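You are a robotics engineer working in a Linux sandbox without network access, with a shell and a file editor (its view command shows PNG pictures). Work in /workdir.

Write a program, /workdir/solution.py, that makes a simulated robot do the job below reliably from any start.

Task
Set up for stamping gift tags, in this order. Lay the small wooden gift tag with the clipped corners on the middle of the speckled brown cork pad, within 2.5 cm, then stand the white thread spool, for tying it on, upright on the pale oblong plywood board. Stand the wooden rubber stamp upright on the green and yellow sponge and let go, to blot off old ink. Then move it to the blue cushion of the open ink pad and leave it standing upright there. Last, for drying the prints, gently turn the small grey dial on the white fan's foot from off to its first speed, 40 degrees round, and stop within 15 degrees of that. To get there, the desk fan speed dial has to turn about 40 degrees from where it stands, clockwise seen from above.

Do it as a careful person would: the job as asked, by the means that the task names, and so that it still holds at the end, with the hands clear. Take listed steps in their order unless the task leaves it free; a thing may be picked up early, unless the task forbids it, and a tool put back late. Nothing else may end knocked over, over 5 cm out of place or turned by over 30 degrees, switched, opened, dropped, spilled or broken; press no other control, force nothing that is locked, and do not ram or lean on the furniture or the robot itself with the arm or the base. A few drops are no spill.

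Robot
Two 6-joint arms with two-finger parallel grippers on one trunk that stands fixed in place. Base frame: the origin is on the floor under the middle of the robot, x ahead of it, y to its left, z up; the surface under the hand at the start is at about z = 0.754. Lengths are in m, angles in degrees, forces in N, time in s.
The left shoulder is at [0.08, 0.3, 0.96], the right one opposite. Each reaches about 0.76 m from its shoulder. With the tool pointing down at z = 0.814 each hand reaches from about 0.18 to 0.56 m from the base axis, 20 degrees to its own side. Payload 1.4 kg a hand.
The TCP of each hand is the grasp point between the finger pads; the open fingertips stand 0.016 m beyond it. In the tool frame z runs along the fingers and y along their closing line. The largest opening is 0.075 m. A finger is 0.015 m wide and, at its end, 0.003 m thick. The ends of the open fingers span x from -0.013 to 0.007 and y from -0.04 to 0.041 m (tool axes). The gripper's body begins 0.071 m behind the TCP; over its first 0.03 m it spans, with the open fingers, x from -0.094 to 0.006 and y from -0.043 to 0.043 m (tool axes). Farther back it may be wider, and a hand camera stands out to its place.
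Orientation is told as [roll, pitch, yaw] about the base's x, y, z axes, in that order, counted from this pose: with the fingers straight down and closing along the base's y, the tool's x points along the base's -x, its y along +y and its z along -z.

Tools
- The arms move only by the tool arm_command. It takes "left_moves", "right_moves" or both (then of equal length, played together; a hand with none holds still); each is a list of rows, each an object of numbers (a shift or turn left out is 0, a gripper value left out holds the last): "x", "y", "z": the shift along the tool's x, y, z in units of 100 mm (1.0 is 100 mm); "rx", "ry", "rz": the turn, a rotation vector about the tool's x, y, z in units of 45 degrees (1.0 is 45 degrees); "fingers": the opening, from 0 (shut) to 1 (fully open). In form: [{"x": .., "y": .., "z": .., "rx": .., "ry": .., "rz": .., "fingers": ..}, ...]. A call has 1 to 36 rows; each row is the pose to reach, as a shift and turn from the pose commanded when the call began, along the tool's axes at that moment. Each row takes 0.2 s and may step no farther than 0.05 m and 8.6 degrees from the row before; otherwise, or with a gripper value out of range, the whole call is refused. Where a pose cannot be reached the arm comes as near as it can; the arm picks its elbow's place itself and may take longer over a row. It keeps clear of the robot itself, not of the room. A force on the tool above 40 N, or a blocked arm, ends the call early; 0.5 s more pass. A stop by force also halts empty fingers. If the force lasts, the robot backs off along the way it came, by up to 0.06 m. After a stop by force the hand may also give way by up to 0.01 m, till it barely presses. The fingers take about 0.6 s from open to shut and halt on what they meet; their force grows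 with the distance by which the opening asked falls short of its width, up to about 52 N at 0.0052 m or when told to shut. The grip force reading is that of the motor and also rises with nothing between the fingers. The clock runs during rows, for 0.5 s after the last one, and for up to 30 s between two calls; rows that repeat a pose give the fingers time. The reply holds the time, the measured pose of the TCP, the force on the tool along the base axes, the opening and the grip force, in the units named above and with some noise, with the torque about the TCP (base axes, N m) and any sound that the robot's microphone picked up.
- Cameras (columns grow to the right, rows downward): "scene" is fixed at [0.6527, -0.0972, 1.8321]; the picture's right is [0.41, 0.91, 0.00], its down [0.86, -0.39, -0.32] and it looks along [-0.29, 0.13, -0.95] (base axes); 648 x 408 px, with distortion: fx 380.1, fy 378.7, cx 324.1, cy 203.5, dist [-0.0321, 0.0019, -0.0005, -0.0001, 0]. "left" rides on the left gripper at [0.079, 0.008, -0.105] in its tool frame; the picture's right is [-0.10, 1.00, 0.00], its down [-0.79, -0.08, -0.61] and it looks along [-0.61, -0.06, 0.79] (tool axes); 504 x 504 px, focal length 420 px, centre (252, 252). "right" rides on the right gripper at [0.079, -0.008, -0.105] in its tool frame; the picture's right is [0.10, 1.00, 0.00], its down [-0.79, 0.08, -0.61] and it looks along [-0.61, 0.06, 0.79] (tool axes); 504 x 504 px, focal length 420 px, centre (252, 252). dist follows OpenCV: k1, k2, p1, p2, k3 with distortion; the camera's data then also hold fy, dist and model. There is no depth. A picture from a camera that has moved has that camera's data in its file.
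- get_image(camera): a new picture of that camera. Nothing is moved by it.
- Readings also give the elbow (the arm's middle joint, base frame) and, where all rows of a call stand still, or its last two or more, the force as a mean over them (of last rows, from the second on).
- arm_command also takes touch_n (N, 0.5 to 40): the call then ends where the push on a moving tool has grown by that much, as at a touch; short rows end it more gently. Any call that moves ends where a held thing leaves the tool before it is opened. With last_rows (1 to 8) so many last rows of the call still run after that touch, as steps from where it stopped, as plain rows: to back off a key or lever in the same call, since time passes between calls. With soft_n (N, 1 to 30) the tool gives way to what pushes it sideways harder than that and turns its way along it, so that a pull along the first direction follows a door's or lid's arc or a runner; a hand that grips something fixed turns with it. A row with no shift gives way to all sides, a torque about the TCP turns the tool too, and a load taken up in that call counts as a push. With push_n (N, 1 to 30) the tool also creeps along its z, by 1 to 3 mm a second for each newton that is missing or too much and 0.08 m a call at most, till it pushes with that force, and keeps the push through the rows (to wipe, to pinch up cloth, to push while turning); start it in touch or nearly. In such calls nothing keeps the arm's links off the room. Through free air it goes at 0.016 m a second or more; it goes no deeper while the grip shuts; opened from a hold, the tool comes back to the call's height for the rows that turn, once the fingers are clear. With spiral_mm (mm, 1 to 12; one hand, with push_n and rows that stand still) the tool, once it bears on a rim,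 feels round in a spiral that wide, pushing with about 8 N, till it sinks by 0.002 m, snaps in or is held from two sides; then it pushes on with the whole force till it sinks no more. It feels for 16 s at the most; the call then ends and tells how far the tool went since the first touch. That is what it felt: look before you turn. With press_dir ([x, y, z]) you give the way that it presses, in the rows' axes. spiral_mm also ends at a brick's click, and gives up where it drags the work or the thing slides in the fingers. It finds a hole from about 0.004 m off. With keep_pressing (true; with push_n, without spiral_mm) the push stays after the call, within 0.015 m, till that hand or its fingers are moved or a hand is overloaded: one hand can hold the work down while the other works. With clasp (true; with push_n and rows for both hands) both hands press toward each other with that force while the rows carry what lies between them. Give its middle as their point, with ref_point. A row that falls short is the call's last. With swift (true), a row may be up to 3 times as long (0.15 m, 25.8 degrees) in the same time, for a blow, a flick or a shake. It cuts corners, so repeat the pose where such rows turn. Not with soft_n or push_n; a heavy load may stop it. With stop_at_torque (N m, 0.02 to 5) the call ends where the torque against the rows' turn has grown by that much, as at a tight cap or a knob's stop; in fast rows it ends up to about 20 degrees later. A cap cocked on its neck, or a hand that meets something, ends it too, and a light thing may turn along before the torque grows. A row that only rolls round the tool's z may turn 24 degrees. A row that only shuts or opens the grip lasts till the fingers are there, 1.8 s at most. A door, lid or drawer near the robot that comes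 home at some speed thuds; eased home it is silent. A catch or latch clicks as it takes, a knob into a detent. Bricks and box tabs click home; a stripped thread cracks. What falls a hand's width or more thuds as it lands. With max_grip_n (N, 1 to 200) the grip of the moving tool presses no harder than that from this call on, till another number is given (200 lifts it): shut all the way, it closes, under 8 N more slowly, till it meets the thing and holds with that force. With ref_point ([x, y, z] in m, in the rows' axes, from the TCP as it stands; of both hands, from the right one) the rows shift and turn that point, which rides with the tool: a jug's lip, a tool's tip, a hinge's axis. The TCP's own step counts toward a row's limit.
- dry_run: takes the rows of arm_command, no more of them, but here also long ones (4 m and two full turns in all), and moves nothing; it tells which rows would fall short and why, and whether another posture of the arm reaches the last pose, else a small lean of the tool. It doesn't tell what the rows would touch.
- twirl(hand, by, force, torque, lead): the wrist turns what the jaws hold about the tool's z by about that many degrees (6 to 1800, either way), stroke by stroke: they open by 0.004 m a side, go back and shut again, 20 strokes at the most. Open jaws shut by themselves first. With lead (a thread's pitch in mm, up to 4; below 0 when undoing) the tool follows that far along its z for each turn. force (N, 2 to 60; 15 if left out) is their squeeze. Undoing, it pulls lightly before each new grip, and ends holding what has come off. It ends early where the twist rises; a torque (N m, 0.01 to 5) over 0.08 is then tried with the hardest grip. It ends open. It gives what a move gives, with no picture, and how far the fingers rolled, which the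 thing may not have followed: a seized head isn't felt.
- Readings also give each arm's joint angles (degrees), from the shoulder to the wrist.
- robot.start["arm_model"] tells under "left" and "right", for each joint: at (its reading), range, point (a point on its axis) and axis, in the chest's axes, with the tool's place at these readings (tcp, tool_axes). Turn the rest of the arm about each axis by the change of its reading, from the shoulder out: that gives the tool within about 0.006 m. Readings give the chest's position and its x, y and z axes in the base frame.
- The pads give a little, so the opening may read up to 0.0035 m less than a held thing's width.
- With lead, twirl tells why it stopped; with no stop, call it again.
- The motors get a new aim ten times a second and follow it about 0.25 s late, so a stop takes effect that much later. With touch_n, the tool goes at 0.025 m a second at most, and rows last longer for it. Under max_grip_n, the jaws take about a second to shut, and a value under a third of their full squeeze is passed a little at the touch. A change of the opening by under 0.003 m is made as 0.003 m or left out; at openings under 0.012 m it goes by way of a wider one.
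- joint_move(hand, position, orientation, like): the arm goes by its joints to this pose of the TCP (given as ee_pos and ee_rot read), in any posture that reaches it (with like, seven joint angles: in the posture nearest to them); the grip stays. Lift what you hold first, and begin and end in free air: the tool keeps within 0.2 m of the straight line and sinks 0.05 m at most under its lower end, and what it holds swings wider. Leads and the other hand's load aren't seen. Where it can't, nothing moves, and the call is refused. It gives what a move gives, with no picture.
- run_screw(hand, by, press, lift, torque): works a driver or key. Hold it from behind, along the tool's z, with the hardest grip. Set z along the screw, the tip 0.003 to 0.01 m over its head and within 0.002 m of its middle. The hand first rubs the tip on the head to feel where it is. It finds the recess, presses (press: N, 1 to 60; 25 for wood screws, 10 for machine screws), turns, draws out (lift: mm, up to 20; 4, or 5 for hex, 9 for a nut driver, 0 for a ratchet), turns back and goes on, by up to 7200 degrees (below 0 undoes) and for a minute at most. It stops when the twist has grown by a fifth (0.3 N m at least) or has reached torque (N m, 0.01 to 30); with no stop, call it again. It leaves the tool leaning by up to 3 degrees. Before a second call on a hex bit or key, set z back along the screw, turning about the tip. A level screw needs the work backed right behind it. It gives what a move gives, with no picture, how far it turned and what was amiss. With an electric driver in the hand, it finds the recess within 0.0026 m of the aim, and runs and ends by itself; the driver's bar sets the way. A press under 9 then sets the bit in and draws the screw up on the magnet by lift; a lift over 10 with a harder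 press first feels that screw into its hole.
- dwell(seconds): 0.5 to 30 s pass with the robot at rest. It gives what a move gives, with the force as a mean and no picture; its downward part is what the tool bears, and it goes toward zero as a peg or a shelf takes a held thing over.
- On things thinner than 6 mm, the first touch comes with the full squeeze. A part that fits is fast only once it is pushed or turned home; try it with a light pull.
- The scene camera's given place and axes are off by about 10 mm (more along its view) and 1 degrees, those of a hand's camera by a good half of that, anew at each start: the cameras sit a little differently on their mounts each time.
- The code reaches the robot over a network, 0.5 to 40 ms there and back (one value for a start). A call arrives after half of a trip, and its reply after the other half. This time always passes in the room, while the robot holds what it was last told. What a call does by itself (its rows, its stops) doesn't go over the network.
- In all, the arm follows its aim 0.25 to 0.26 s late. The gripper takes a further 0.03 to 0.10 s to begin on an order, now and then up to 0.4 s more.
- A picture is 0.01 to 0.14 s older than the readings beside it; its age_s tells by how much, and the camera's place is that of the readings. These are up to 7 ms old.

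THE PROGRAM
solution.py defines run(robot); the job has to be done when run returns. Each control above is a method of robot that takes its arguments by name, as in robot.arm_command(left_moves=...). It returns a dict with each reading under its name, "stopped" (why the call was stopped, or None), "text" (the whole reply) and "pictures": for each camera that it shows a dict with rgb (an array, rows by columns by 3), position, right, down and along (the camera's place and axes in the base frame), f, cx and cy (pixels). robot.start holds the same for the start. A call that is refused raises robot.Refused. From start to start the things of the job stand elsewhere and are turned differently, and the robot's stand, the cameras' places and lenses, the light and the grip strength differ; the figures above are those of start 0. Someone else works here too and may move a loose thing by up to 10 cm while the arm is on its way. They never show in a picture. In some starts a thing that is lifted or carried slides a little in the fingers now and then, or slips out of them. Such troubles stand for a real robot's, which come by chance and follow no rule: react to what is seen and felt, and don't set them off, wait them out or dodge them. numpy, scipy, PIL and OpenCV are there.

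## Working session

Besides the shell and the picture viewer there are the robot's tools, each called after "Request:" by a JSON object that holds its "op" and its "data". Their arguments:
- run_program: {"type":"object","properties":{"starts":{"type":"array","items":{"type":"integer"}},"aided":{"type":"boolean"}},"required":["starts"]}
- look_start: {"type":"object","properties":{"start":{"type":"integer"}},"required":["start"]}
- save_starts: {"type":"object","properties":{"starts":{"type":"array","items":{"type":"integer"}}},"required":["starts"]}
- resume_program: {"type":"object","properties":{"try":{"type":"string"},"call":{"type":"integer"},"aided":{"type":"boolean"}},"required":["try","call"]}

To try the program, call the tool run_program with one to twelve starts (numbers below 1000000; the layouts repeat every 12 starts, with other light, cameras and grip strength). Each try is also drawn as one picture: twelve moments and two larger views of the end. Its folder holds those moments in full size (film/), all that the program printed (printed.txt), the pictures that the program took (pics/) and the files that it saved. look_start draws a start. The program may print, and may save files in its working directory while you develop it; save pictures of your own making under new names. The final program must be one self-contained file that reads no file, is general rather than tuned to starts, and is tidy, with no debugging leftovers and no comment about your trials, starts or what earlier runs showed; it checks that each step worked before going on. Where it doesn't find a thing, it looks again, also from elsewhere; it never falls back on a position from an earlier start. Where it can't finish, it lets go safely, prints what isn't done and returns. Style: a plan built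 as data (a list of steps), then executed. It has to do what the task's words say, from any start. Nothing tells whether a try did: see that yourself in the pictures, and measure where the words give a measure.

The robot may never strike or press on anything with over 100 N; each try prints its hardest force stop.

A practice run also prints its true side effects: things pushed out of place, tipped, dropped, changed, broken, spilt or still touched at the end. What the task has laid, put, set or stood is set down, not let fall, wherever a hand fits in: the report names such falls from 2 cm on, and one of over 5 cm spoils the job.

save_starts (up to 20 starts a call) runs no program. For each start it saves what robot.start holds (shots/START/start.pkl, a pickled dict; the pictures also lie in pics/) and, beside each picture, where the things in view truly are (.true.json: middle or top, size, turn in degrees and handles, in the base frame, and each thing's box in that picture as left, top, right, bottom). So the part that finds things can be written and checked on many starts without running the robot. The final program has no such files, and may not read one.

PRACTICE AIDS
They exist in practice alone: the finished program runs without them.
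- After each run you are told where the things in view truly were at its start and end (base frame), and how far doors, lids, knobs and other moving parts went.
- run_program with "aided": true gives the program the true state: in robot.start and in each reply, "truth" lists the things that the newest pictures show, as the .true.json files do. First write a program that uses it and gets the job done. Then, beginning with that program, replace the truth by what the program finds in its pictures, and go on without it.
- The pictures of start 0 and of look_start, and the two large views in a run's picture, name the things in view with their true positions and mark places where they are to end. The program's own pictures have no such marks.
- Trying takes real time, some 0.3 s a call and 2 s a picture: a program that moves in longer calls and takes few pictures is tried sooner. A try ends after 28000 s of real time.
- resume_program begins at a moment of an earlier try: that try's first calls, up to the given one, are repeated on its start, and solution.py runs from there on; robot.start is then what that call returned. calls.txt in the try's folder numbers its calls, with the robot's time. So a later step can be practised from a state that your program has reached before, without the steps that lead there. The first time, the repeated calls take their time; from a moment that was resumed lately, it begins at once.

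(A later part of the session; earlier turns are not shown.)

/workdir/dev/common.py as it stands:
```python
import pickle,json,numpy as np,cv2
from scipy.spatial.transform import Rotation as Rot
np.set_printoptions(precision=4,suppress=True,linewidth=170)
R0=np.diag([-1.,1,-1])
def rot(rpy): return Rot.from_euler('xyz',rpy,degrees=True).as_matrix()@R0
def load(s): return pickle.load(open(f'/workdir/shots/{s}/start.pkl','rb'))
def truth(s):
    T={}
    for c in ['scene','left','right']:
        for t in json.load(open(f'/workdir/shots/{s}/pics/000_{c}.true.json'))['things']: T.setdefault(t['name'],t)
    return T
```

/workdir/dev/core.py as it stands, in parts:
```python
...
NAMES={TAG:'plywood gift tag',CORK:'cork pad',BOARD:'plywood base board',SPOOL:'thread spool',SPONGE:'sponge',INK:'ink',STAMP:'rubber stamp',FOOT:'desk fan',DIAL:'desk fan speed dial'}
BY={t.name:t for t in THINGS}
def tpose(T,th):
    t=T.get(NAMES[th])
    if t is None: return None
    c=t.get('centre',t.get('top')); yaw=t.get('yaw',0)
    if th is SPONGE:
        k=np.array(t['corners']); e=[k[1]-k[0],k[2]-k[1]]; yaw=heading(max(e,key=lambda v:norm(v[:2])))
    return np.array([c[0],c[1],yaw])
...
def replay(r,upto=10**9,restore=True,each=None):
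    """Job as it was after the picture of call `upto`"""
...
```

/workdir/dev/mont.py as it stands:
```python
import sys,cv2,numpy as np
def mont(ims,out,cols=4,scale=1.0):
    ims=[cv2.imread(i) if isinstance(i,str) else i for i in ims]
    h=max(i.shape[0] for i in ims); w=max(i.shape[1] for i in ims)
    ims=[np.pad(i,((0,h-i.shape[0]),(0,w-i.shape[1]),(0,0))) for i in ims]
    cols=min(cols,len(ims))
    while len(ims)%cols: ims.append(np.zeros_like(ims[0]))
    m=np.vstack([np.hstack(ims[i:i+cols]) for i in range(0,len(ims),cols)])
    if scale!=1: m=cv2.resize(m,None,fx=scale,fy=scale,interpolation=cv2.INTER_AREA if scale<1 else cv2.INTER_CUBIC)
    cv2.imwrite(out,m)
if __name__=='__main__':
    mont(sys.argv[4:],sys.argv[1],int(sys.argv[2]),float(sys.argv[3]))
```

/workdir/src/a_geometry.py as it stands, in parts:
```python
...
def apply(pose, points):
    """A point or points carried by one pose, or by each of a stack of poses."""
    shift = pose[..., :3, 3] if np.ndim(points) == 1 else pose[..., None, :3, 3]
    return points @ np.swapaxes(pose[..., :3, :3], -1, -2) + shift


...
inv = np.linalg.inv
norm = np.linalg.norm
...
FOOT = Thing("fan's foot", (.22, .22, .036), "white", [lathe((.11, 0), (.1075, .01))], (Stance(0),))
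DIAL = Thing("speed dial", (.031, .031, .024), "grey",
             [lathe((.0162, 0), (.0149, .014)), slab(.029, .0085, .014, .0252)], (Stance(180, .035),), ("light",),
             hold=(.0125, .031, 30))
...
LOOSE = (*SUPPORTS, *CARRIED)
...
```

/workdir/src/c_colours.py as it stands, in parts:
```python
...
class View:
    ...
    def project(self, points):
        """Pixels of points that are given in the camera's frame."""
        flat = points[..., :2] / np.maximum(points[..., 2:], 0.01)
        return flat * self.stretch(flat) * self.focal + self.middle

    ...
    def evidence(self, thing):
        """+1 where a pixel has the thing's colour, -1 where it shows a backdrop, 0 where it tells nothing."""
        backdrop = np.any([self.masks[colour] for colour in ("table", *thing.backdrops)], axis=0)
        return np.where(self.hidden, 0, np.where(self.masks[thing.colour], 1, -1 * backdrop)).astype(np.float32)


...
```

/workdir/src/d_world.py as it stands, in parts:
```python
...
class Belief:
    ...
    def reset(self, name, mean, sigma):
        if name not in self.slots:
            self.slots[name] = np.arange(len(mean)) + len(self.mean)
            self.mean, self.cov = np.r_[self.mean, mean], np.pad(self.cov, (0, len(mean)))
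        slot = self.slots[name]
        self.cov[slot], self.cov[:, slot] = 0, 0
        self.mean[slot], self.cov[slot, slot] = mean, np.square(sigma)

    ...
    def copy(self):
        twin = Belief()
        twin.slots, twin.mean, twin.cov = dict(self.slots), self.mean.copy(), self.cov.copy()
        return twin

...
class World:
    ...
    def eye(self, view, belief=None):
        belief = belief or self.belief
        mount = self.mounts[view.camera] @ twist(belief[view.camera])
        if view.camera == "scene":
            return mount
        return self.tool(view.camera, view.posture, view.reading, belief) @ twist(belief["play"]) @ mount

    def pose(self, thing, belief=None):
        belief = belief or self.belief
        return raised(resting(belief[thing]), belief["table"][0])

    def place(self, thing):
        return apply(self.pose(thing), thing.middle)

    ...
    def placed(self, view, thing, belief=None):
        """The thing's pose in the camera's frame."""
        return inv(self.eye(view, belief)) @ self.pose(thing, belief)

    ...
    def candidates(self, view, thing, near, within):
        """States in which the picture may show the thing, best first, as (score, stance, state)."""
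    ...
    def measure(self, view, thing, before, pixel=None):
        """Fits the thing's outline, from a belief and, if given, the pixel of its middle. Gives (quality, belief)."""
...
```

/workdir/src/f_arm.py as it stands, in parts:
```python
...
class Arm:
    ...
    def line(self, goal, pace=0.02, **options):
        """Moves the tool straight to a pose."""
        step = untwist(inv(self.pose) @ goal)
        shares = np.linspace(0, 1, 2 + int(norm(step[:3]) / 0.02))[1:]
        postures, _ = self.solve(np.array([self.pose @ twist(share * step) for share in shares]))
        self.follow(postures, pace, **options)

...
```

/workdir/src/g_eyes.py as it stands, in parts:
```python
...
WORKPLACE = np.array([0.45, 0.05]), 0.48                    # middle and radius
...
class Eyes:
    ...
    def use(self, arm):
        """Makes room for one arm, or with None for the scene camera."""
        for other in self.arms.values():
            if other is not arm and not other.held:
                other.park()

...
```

```bash
cd /workdir; python3 dev/mont.py v/a.png 3 1.0 runs/025_start27/ov_034.jpg runs/025_start27/ov_043.jpg runs/025_start27/ov_046.jpg runs/025_start31/ov_003.jpg runs/025_start31/ov_034.jpg runs/025_start31/ov_067.jpg; cat dev/core.py | head -70
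```

```text
from common import *
from mont import mont
import glob,time,sys
def log(*a): pass
for f in sorted(glob.glob('/workdir/src/[a-h]_*.py')): exec(compile(open(f).read(),f,'exec'))
NAMES={TAG:'plywood gift tag',CORK:'cork pad',BOARD:'plywood base board',SPOOL:'thread spool',SPONGE:'sponge',INK:'ink',STAMP:'rubber stamp',FOOT:'desk fan',DIAL:'desk fan speed dial'}
BY={t.name:t for t in THINGS}
def tpose(T,th):
    t=T.get(NAMES[th])
    if t is None: return None
    c=t.get('centre',t.get('top')); yaw=t.get('yaw',0)
    if th is SPONGE:
        k=np.array(t['corners']); e=[k[1]-k[0],k[2]-k[1]]; yaw=heading(max(e,key=lambda v:norm(v[:2])))
    return np.array([c[0],c[1],yaw])
def mkview(w,cam,pic,st):
    if cam=='scene': v=View(cam,pic)
    else: v=View(cam,pic,np.radians(st[cam+'_joint angles'])[w.chains[cam].joints],read_pose(st,cam),st[cam+'_finger_gap'])
    w.admit(v); return v
def overlay(w,v,things,z=1):
    im=cv2.resize(v.lens['rgb'][...,::-1],None,fx=z,fy=z,interpolation=cv2.INTER_CUBIC)
    for th in things:
        pl=inv(w.eye(v))@w.pose(th)
        if pl[2,3]<0.05: continue
        for p in outline(v,th,pl)[1]: cv2.circle(im,tuple(np.int32(np.clip((p+.5)*z-.5,-1e4,1e4))),0 if z==1 else 1,(255,255,0),-1)
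    cs,_=cv2.findContours(v.hidden,cv2.RETR_LIST,cv2.CHAIN_APPROX_NONE)
    cv2.drawContours(im,[np.int32(c*z) for c in cs],-1,(0,255,0))
    return im
class Fake:
    Refused=KeyError
    def __init__(s,st): s.start=st
    def get_image(s,camera): return {'pictures':{camera:s.lens}}
def rundir(r): return sorted(glob.glob(f'/workdir/runs/{r}*'))[0]
def replay(r,upto=10**9,restore=True,each=None):
    """Job as it was after the picture of call `upto`"""
    d=rundir(r); st,views=pickle.load(open(d+'/log.pkl','rb')); [p.setdefault('rgb',np.zeros((504,504,3),np.uint8)) for p in st['pictures'].values()]; f=Fake(st); job=Job(f); w=job.world; v=None
    for e in views:
        if e['n']>upto: break
        f.lens=dict(e['lens'],rgb=cv2.imread(f"{d}/raw_{e['n']:03d}.png")[...,::-1])
        if restore: w.belief.mean,w.belief.cov=e['before'][0].copy(),e['before'][1].copy(); w.known={BY[n] for n in e['before'][2]}
        if e['camera']!='scene':
            a=job.arms[e['camera']]; a.posture,a.reading,a.gap=e['posture'],e['reading'],e['gap']
            a.held,a.grip=(BY[e['held'][0]],e['held'][1]) if e['held'] else (None,None)
        wanted=[BY[n] for n in e['wanted']]
        v=job.eyes.snap(e['camera'],wanted)
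        if each: each(job,v,e)
    return job,v,e
def heightmap(job):
    sp=job.space; sp.carve(); occ=sp.field==0
    h=(occ*np.arange(1,occ.shape[2]+1)).max(2)
    im=cv2.applyColorMap(np.uint8(h*23),cv2.COLORMAP_JET); im[h==0]=0
    im=cv2.resize(im,None,fx=6,fy=6,interpolation=cv2.INTER_NEAREST)
    for t in job.world.known:
        p=(apply(job.world.pose(t),slab(*t.size[:2],0))-sp.CORNER)[:,[1,0]]/sp.CELL*6+3
        cv2.polylines(im,[cv2.convexHull(np.int32(p))],True,(255,255,255))
    return im[:520,150:800]
```

View /workdir/v/a.png

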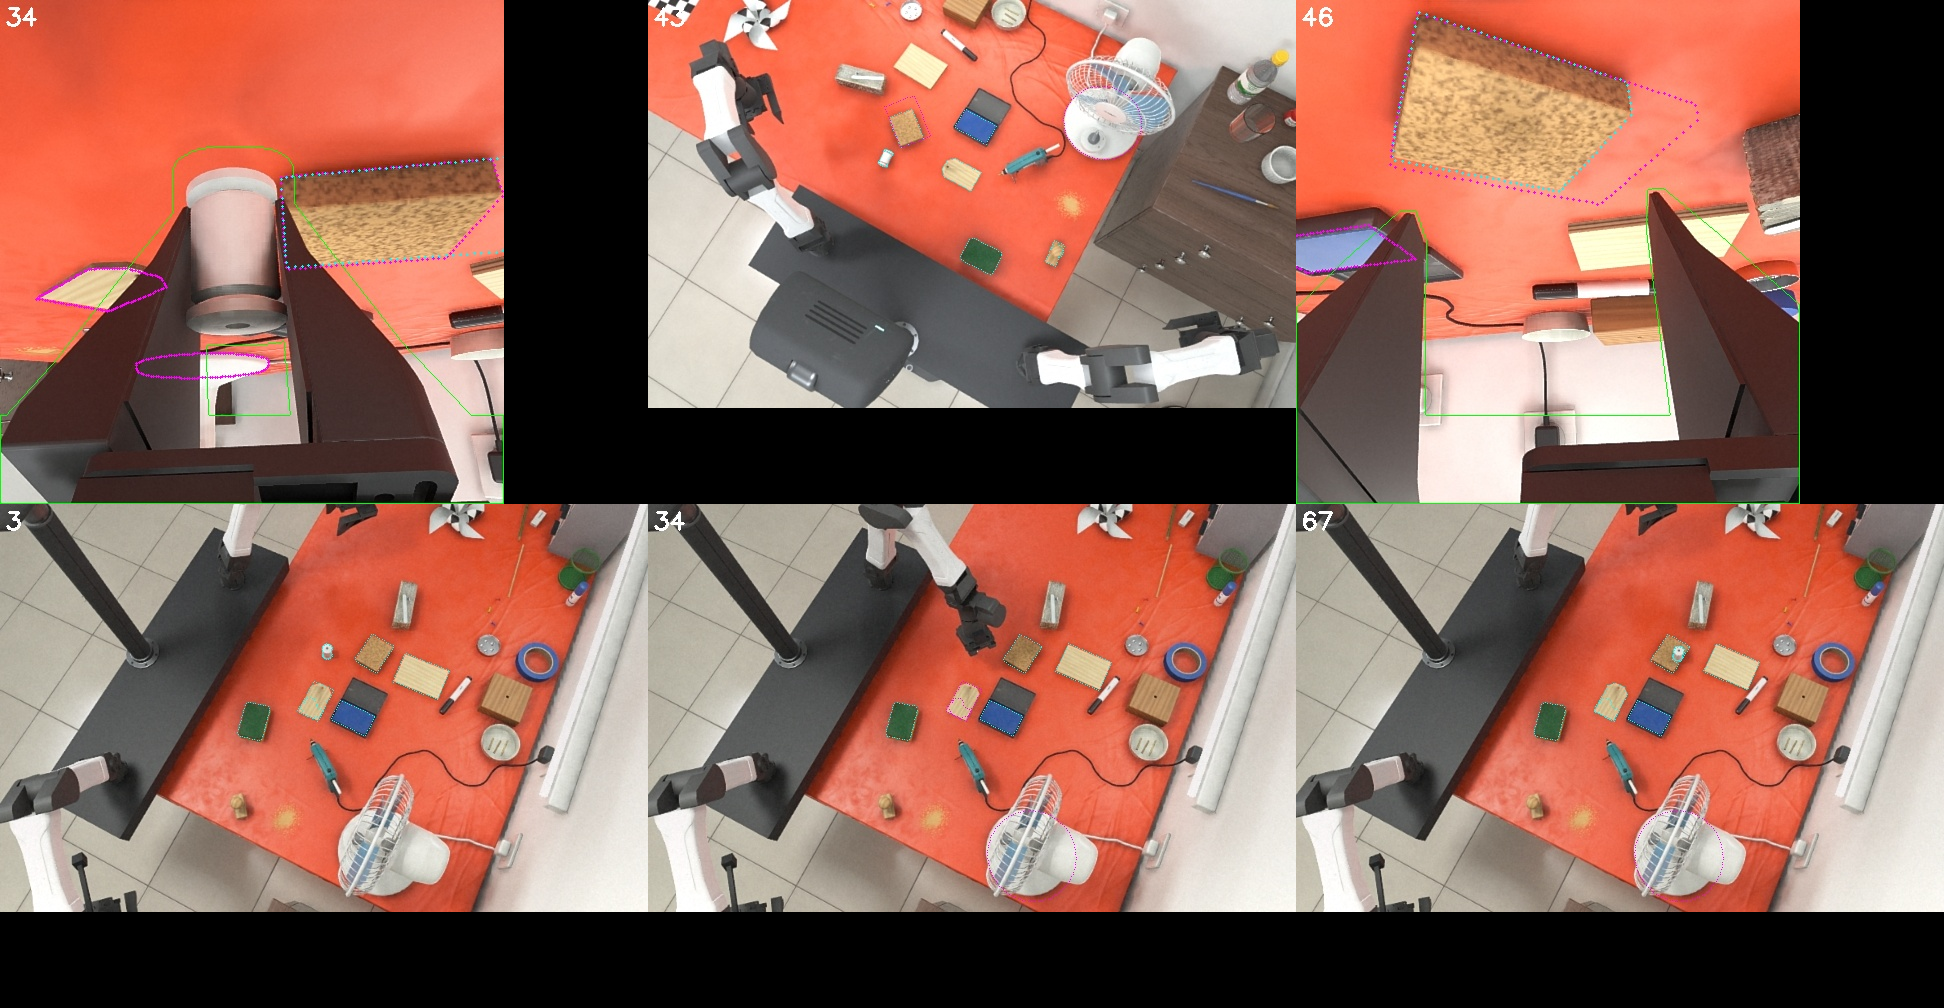

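```bash
cd /workdir; grep -h -A1 " glance " runs/02[235]*/trace.txt | grep -v -e glance -e '^--' | grep -c -v MISSED;  grep -h -A1 " glance " runs/02[235]*/trace.txt | grep -v -e glance -e '^--' | grep MISSED | cut -c1-120; cd dev; cat > s5.py <<'E'
from core import *
job,v,e=replay(sys.argv[1],int(sys.argv[2])); w=job.world; th=globals()[sys.argv[3]]
for score,stance,state in w.candidates(v,th,*WORKPLACE)[:8]:
    b=w.belief.copy(); b.reset(th,state,[.05,.05,.0003,1,.005,.005+.05*bool(stance.lean),1e-3])
    print(round(score,2),stance,state[:4].round(3),round(w.measure(v,th,b)[0],2))
t=e['truth'].get(NAMES[th]); print(t and t['centre'])
c=np.int32(v.project(apply(inv(w.eye(v)),np.array(t['centre'])))); h=int(sys.argv[4])
win=np.s_[max(0,c[1]-h):c[1]+h,max(0,c[0]-h):c[0]+h]
ev=np.uint8(v.evidence(th)*127+128)
z=480//(2*h)
cv2.imwrite('/workdir/v/a.png',cv2.resize(np.hstack([v.lens['rgb'][win][...,::-1],np.dstack([ev[win]]*3)]),None,fx=z,fy=z,interpolation=0))
E
python3 s5.py 025_start31 3 STAMP 24
```

```text
64
[40 11s] left (0.470,0.162,0.831 az-114 t10)  MISSED-pad HELD true-pred [7. 1. 1.] tilt 1 yaw 1
[37 12s] left (0.348,0.258,0.863 az-44 t11)  MISSED-pad HELD true-pred [ 3. -4.  1.] tilt 1 yaw -0
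[43 11s] left (0.438,0.352,0.863 az-97 t0)  MISSED-pad HELD true-pred [17. -5.  0.] tilt 1 yaw -0
[38 13s] left (0.346,0.278,0.861 az-44 t11)  MISSED-pad HELD true-pred [ 3. -4.  1.] tilt 1 yaw 0
[138 34s] left (0.674,0.181,0.865 az-18 t70)  MISSED-cushion HELD true-pred [ 2. -6. -0.] tilt 2 yaw -1
[39 11s] left (0.411,0.234,0.830 az8 t30)  MISSED-pad HELD true-pred [12. -4. -1.] tilt 1 yaw -1
[87 34s] left (0.561,0.275,0.828 az29 t55)  MISSED-board HELD true-pred [ 2. -7. -6.] tilt 1 yaw -64
0.98 Stance(period=180, height=0.0, lean=0.0, spin=0.0) [ 0.362 -0.215  0.     2.269] 0.6
0.8 Stance(period=180, height=0.0, lean=0.0, spin=0.0) [ 0.48  -0.192  0.     1.222] 0.47
0.72 Stance(period=180, height=0.0, lean=0.0, spin=0.0) [0.407 0.092 0.    0.   ] 0.61
0.68 Stance(period=360, height=0.035, lean=110, spin=90) [ 0.38  -0.235  0.035  3.84 ] 0.29
0.68 Stance(period=180, height=0.0, lean=0.0, spin=0.0) [ 0.488  0.289  0.018 -0.175] 0.59
0.66 Stance(period=180, height=0.0, lean=0.0, spin=0.0) [0.521 0.458 0.    1.396] 0.0
0.58 Stance(period=360, height=0.035, lean=110, spin=90) [0.587 0.277 0.044 3.229] 0.53
0.57 Stance(period=180, height=0.0, lean=0.0, spin=0.0) [0.586 0.303 0.009 1.571] 0.5
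[0.362, -0.235, 0.799]
```

View /workdir/v/a.png

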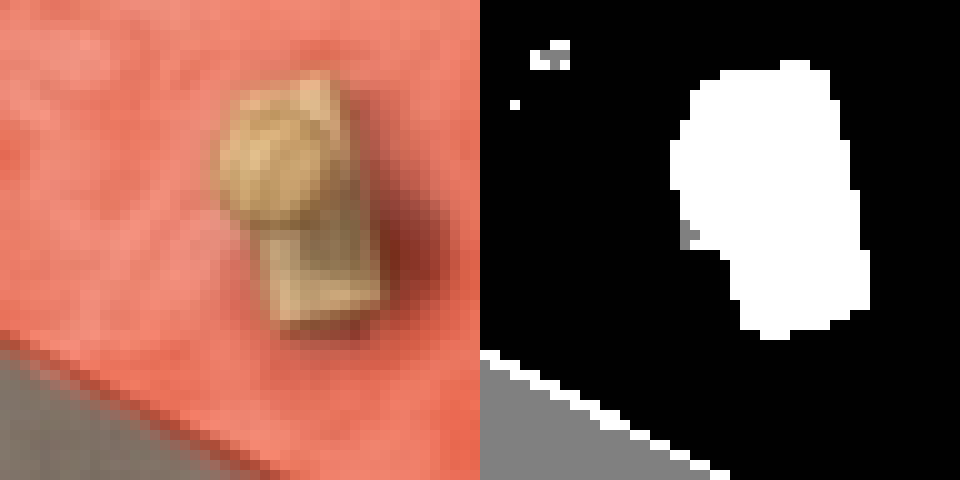

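```bash
cd /workdir/dev; nproc; free -g | head -2; cat t3.py; ls ../runs | tr '\n' ' '
```

```text
2
               total        used        free      shared  buff/cache   available
Mem:               3           0           2           0           0           3
from core import *
st=load(0); job=Job(Fake(st))
for hand,az,(r,t) in SEARCH:
    a=job.arms[hand]; p=frame([*a.chain.base[:2], TABLE + 0.19]) @ turn("z", az) @ aim([r, 0, 0], 0, t)
    print(hand,az,r,t,a.solve(p)[1],job.space.risk(p[None],hand_balls()))
t0=time.time(); miss={}
for s in range(60):
    st=load(s); f=Fake(st); job=Job(f); f.lens=st['pictures']['scene']; v=job.eyes.snap('scene',LOOSE); T=truth(s); out=''
    E={th:(job.world.place(th)[:2]-tpose(T,th)[:2]) for th in v.seen if th is not INK and tpose(T,th) is not None}
    med=np.median(list(E.values()),axis=0)
    for th in LOOSE:
        if th not in v.seen: out+=' miss-'+th.name.split()[-1]
        elif th in E and norm(E[th]-med)>0.02: out+=f' WRONG-{th.name} {np.round(E[th]*1000)}'
        elif job.world.pose(th)[2,2]<.8: out+=' LYING-'+th.name
    if out: print(s,s%12,out)
print(time.time()-t0)
002_start1 003_start1 003_start5 003_start7 004_start10 004_start2 004_start8 005_start5 008_start0 009_start0 010_start0 011_start1 011_start2 011_start4 011_start5 012_start1 013_start2 014_start2 015_start1 015_start10 015_start5 016_start1 017_start1 017_start10 017_start6 018_start10 018_start3 018_start6 018_start7 019_start10 020_start11 020_start12 020_start13 020_start14 020_start8 020_start9 021_start14 022_start14 022_start15 022_start16 022_start17 022_start18 022_start19 023_start16 023_start17 023_start18 023_start20 023_start21 023_start22 023_start23 023_start24 024_start25 024_start26 024_start27 024_start28 025_start26 025_start27 025_start28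 025_start29 025_start30 025_start31 
```

```bash
cd /workdir/dev; cat > c1.py <<'E'
# candidate statistics: score, quality, true or false
from core import *
import os
os.environ['OMP_NUM_THREADS']='1'; cv2.setNumThreads(1)
rows=[]; rng=np.random.default_rng(int(sys.argv[1]))
def each(job,v,e):
    w=job.world
    if e['camera']!='scene' and rng.random()>0.22: return
    T=e['truth']; held=e['held'] and BY[e['held'][0]]
    E=[w.place(th)[:2]-tpose(T,th)[:2] for th in v.seen if tpose(T,th) is not None and th not in (FOOT,DIAL)]
    if E: each.off=np.median(E,axis=0)
    for th in LOOSE:
        if th is held or any(a.held is th for a in job.arms.values()): continue
        tp=tpose(T,th)
        if tp is not None: each.last[th]=tp
        tp=each.last.get(th)
        if tp is None: continue
        for score,stance,state in w.candidates(v,th,*WORKPLACE)[:4]:
            give = th.give if state[2] - stance.height < 0.002 else 0.002
            lean=min(give/th.size[0],.025)
            b=w.belief.copy(); b.reset(th,state,[.05,.05,give,1 if stance.period else 1e-3,lean,lean+.05*bool(stance.lean),1e-3])
            q,after=w.measure(v,th,b)
            p=apply(w.pose(th,after),th.middle)
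            shown=v.shown(apply(w.placed(v,th,after),th.points))
            on=[o.name for o in LOOSE if o is not th and o in w.known and np.all(np.abs(apply(inv(w.pose(o)),p)[:2])<np.array(o.size[:2])/2+.003)]
            rows.append(dict(run=each.run,n=e['n'],cam=e['camera'],th=th.name,score=score,q=q,err=norm(p[:2]-each.off-tp[:2]),lean=stance.lean,shown=shown,on=on,p=p,dist=norm(w.placed(v,th,after)[:3,3])))
for r in sys.argv[2:]:
    each.run=r; each.last={}; each.off=np.zeros(2)
    replay(r,each=each)
pickle.dump(rows,open(f'/tmp/c1_{sys.argv[1]}.pkl','wb'))
E
export OMP_NUM_THREADS=1 OPENBLAS_NUM_THREADS=1
time (python3 c1.py 1 023_start16 023_start17 023_start18 023_start20 023_start21 022_start14 022_start15 025_start31 025_start29 & python3 c1.py 2 023_start22 023_start23 023_start24 022_start19 020_start11 020_start13 025_start27 025_start28 025_start30; wait) 2>&1 | tail
```

```text
real	4m20.799s
user	8m10.545s
sys	0m0.854s
```

```bash
cd /workdir/dev; cat > c2.py <<'E'
import pickle,numpy as np,matplotlib; matplotlib.use('Agg'); import matplotlib.pyplot as P
R=pickle.load(open('/tmp/c1_1.pkl','rb'))+pickle.load(open('/tmp/c1_2.pkl','rb'))
names=sorted({r['th'] for r in R}); f,A=P.subplots(2,7,figsize=(21,7))
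for i,sc in enumerate((True,False)):
  for j,n in enumerate(names):
    a=A[i,j]; a.set_title(n+(' scene' if sc else ' hand')); a.set_xlim(.4,1.02); a.set_ylim(-.05,1.1)
    S=[r for r in R if r['th']==n and (r['cam']=='scene')==sc]
    for sel,c in ((lambda r:r['err']>=.03 and r['on'],'orange'),(lambda r:r['err']>=.03 and not r['on'],'r'),(lambda r:r['err']<.03 and r['lean'],'c'),(lambda r:r['err']<.03 and not r['lean'],'g')):
        X=[r for r in S if sel(r)]; a.scatter([r['score'] for r in X],[max(r['q'],-.03) for r in X],c=c,s=9)
    a.plot([.55,.55,1],[1.1,.6,.6],'k',lw=.5)
P.tight_layout(); P.savefig('/workdir/v/a.png',dpi=90)
E
python3 c2.py
```

```text
Traceback (most recent call last):
  File "/workdir/dev/c2.py", line 1, in <module>
    import pickle,numpy as np,matplotlib; matplotlib.use('Agg'); import matplotlib.pyplot as P
    ^^^^^^^^^^^^^^^^^^^^^^^^^^^^^^^^^^^^
ModuleNotFoundError: No module named 'matplotlib'
```

View /workdir/v/a.png

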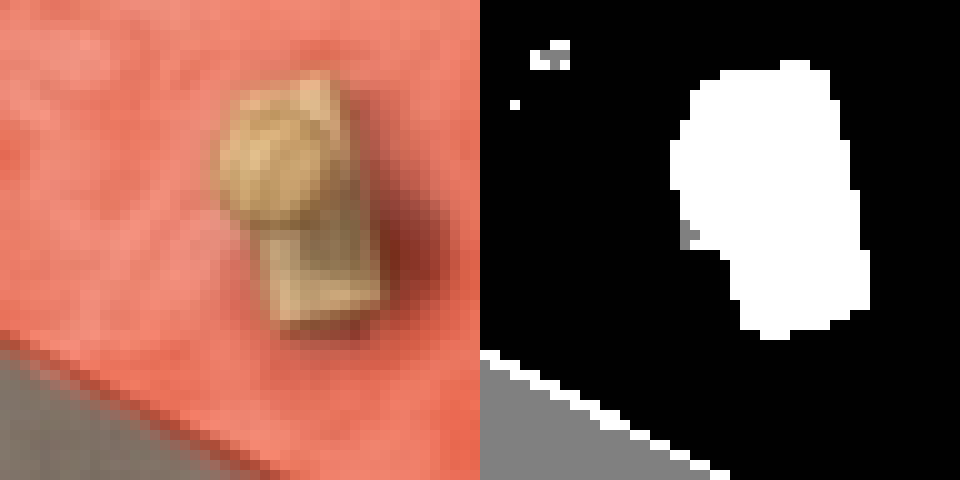

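```bash
cd /workdir/dev; cat > c2.py <<'E'
import pickle,numpy as np,cv2
R=pickle.load(open('/tmp/c1_1.pkl','rb'))+pickle.load(open('/tmp/c1_2.pkl','rb'))
names=sorted({r['th'] for r in R}); rows=[]
def px(s,q): return int((s-.4)/.62*270),int(300-(max(q,-.03)+.05)/1.2*300)
for sc in (True,False):
  row=[]
  for n in names:
    a=np.full((300,275,3),255,np.uint8); a[:,-1]=0; a[-1]=0
    for g in np.arange(0,1.01,.2): cv2.line(a,px(.4,g),px(1.02,g),(220,220,220))
    for g in np.arange(.5,1.01,.1): cv2.line(a,px(g,0),px(g,1.1),(220,220,220))
    cv2.putText(a,n+(' scene' if sc else ' hand'),(3,14),0,.5,(0,0,0))
    S=[r for r in R if r['th']==n and (r['cam']=='scene')==sc]
    for sel,c in ((lambda r:r['err']>=.03 and r['on'],(0,165,255)),(lambda r:r['err']>=.03 and not r['on'],(0,0,255)),(lambda r:r['err']<.03 and r['lean'],(255,200,0)),(lambda r:r['err']<.03 and not r['lean'],(0,160,0))):
        for r in S:
            if sel(r): cv2.circle(a,px(r['score'],r['q']),2,c,-1)
    cv2.polylines(a,[np.int32([px(.4,.75),px(.55,.6),px(1,.6)])],False,(0,0,0)); row.append(a)
  rows.append(np.hstack(row))
cv2.imwrite('/workdir/v/a.png',np.vstack(rows))
for r in R:
    if r['err']>=.03 and r['q']>.6 and r['score']+r['q']>1.15 and r['cam']!='scene': print(r['run'],r['n'],r['th'],round(r['score'],2),round(r['q'],2),'lean',r['lean'],'shown',round(r['shown'],2),'d',round(r['dist'],2),r['on'],r['p'].round(2))
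E
python3 c2.py
```

```text
023_start16 9 plywood board 0.71 0.66 lean 0.0 shown 0.5 d 0.56 ['cork pad'] [0.38 0.34 0.76]
023_start16 118 cork pad 0.91 0.79 lean 0.0 shown 1.0 d 0.28 ['sponge', 'rubber stamp'] [0.32 0.03 0.77]
023_start17 16 plywood board 0.66 0.66 lean 0.0 shown 0.75 d 0.39 [] [0.47 0.08 0.76]
023_start18 7 gift tag 0.66 0.62 lean 0.0 shown 1.0 d 0.6 ['plywood board'] [0.63 0.21 0.77]
023_start18 89 gift tag 0.8 0.76 lean 0.0 shown 1.0 d 0.21 ['plywood board'] [0.66 0.21 0.77]
023_start18 89 gift tag 0.67 0.71 lean 0.0 shown 0.5 d 0.19 ['plywood board'] [0.64 0.27 0.77]
023_start20 43 rubber stamp 0.71 0.67 lean 0.0 shown 0.03 d 0.16 ['cork pad'] [0.39 0.32 0.82]
023_start20 70 gift tag 0.75 0.75 lean 0.0 shown 0.5 d 0.2 ['plywood board'] [0.53 0.31 0.77]
023_start21 14 plywood board 0.78 0.78 lean 0.0 shown 0.75 d 0.39 ['cork pad'] [0.48 0.32 0.76]
023_start21 14 gift tag 0.72 0.71 lean 0.0 shown 0.33 d 0.45 ['plywood board'] [0.58 0.27 0.77]
023_start21 14 rubber stamp 0.85 0.61 lean 0.0 shown 0.82 d 0.34 ['cork pad'] [0.41 0.33 0.82]
023_start21 39 plywood board 0.76 0.66 lean 0.0 shown 0.25 d 0.21 ['cork pad'] [0.44 0.31 0.76]
022_start14 7 thread spool 0.66 0.65 lean 90 shown 1.0 d 0.83 [] [0.54 0.55 0.77]
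022_start14 9 plywood board 0.76 0.67 lean 0.0 shown 0.75 d 0.74 [] [0.53 0.48 0.76]
022_start14 9 cork pad 0.72 0.62 lean 0.0 shown 0.75 d 0.72 [] [0.52 0.46 0.77]
022_start14 9 gift tag 0.75 0.72 lean 0.0 shown 0.67 d 0.61 ['plywood board'] [0.54 0.31 0.77]
022_start14 54 cork pad 0.74 0.76 lean 0.0 shown 0.75 d 0.36 ['sponge'] [0.27 0.05 0.77]
022_start15 54 gift tag 0.8 0.65 lean 0.0 shown 0.67 d 0.35 ['plywood board'] [0.64 0.39 0.77]
022_start15 54 gift tag 0.8 0.66 lean 0.0 shown 0.5 d 0.33 ['plywood board'] [0.62 0.37 0.77]
022_start15 71 gift tag 0.64 0.7 lean 0.0 shown 0.33 d 0.17 ['plywood board'] [0.65 0.39 0.77]
022_start15 100 cork pad 0.58 0.64 lean 0.0 shown 0.5 d 0.31 ['sponge'] [ 0.24 -0.07  0.77]
025_start31 5 gift tag 0.72 0.67 lean 0.0 shown 0.33 d 0.47 ['rubber stamp'] [0.4  0.09 0.76]
025_start31 26 thread spool 0.63 0.64 lean 90 shown 0.88 d 0.49 [] [0.54 0.54 0.77]
025_start31 54 cork pad 0.86 0.82 lean 0.0 shown 0.75 d 0.41 ['sponge'] [ 0.27 -0.01  0.77]
025_start31 54 cork pad 0.85 0.82 lean 0.0 shown 0.75 d 0.41 ['sponge'] [ 0.27 -0.01  0.77]
025_start31 80 gift tag 0.62 0.62 lean 0.0 shown 0.5 d 0.28 ['plywood board'] [0.66 0.33 0.77]
025_start29 29 cork pad 0.86 0.78 lean 0.0 shown 1.0 d 0.36 ['sponge'] [0.3  0.01 0.77]
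025_start29 57 plywood board 0.69 0.63 lean 0.0 shown 0.25 d 0.27 ['cork pad'] [0.42 0.27 0.76]
025_start29 57 gift tag 0.8 0.67 lean 0.0 shown 0.67 d 0.24 ['plywood board'] [0.6  0.26 0.77]
023_start22 18 gift tag 0.72 0.64 lean 0.0 shown 0.67 d 0.46 ['plywood board'] [0.66 0.25 0.77]
023_start22 18 gift tag 0.69 0.74 lean 0.0 shown 0.5 d 0.46 ['plywood board'] [0.66 0.25 0.77]
023_start22 117 cork pad 0.83 0.76 lean 0.0 shown 1.0 d 0.27 ['sponge', 'rubber stamp'] [ 0.29 -0.03  0.77]
023_start23 14 gift tag 0.83 0.79 lean 0.0 shown 0.5 d 0.44 ['plywood board'] [0.56 0.24 0.77]
023_start23 14 rubber stamp 0.77 0.79 lean 0.0 shown 0.41 d 0.33 ['cork pad'] [0.4  0.3  0.82]
023_start23 63 gift tag 0.81 0.69 lean 0.0 shown 0.67 d 0.33 ['plywood board'] [0.53 0.29 0.77]
023_start23 63 gift tag 0.79 0.74 lean 0.0 shown 0.67 d 0.33 ['plywood board'] [0.53 0.26 0.77]
023_start24 9 gift tag 0.69 0.65 lean 0.0 shown 0.83 d 0.66 ['plywood board'] [0.62 0.34 0.77]
023_start24 82 gift tag 0.74 0.75 lean 0.0 shown 1.0 d 0.22 ['plywood board'] [0.66 0.4  0.77]
023_start24 82 rubber stamp 0.6 0.65 lean 110 shown 0.99 d 0.13 ['plywood board'] [0.62 0.33 0.79]
022_start19 14 rubber stamp 0.57 0.67 lean 110 shown 0.49 d 0.32 ['cork pad'] [0.47 0.27 0.79]
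022_start19 66 cork pad 0.82 0.74 lean 0.0 shown 0.75 d 0.4 ['sponge'] [ 0.27 -0.01  0.77]
020_start11 39 plywood board 0.68 0.69 lean 0.0 shown 0.75 d 0.23 ['cork pad'] [0.4  0.28 0.76]
020_start11 122 gift tag 0.62 0.68 lean 0.0 shown 0.17 d 0.24 ['plywood board'] [0.54 0.24 0.77]
020_start13 53 gift tag 0.71 0.67 lean 0.0 shown 0.5 d 0.34 ['plywood board'] [0.65 0.26 0.77]
025_start27 18 plywood board 0.69 0.69 lean 0.0 shown 0.5 d 0.3 ['cork pad'] [0.43 0.31 0.76]
025_start27 76 gift tag 0.74 0.64 lean 0.0 shown 0.83 d 0.43 ['plywood board'] [0.63 0.37 0.77]
025_start27 76 gift tag 0.74 0.72 lean 0.0 shown 1.0 d 0.42 ['plywood board', 'thread spool'] [0.63 0.32 0.77]
025_start27 76 gift tag 0.71 0.71 lean 0.0 shown 1.0 d 0.42 ['plywood board', 'thread spool'] [0.63 0.32 0.77]
025_start27 92 gift tag 0.75 0.61 lean 0.0 shown 1.0 d 0.42 ['plywood board', 'thread spool'] [0.63 0.32 0.77]
025_start27 92 gift tag 0.73 0.65 lean 0.0 shown 0.83 d 0.43 ['plywood board'] [0.63 0.36 0.77]
025_start27 92 gift tag 0.71 0.69 lean 0.0 shown 1.0 d 0.42 ['plywood board', 'thread spool'] [0.63 0.32 0.77]
025_start27 107 thread spool 0.68 0.61 lean 90 shown 0.97 d 0.35 [] [0.58 0.46 0.77]
025_start28 100 gift tag 0.74 0.71 lean 0.0 shown 1.0 d 0.21 ['plywood board'] [0.57 0.31 0.77]
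025_start28 100 gift tag 0.68 0.68 lean 0.0 shown 0.5 d 0.18 ['plywood board'] [0.55 0.24 0.77]
025_start28 100 rubber stamp 0.58 0.76 lean 110 shown 0.99 d 0.12 ['plywood board'] [0.54 0.23 0.79]
025_start30 33 gift tag 0.93 0.77 lean 0.0 shown 0.5 d 0.35 ['plywood board'] [0.61 0.23 0.77]
025_start30 76 gift tag 0.7 0.79 lean 0.0 shown 0.33 d 0.32 ['plywood board'] [0.65 0.2  0.77]
025_start30 97 gift tag 0.72 0.76 lean 0.0 shown 1.0 d 0.22 ['plywood board'] [0.65 0.21 0.77]
```

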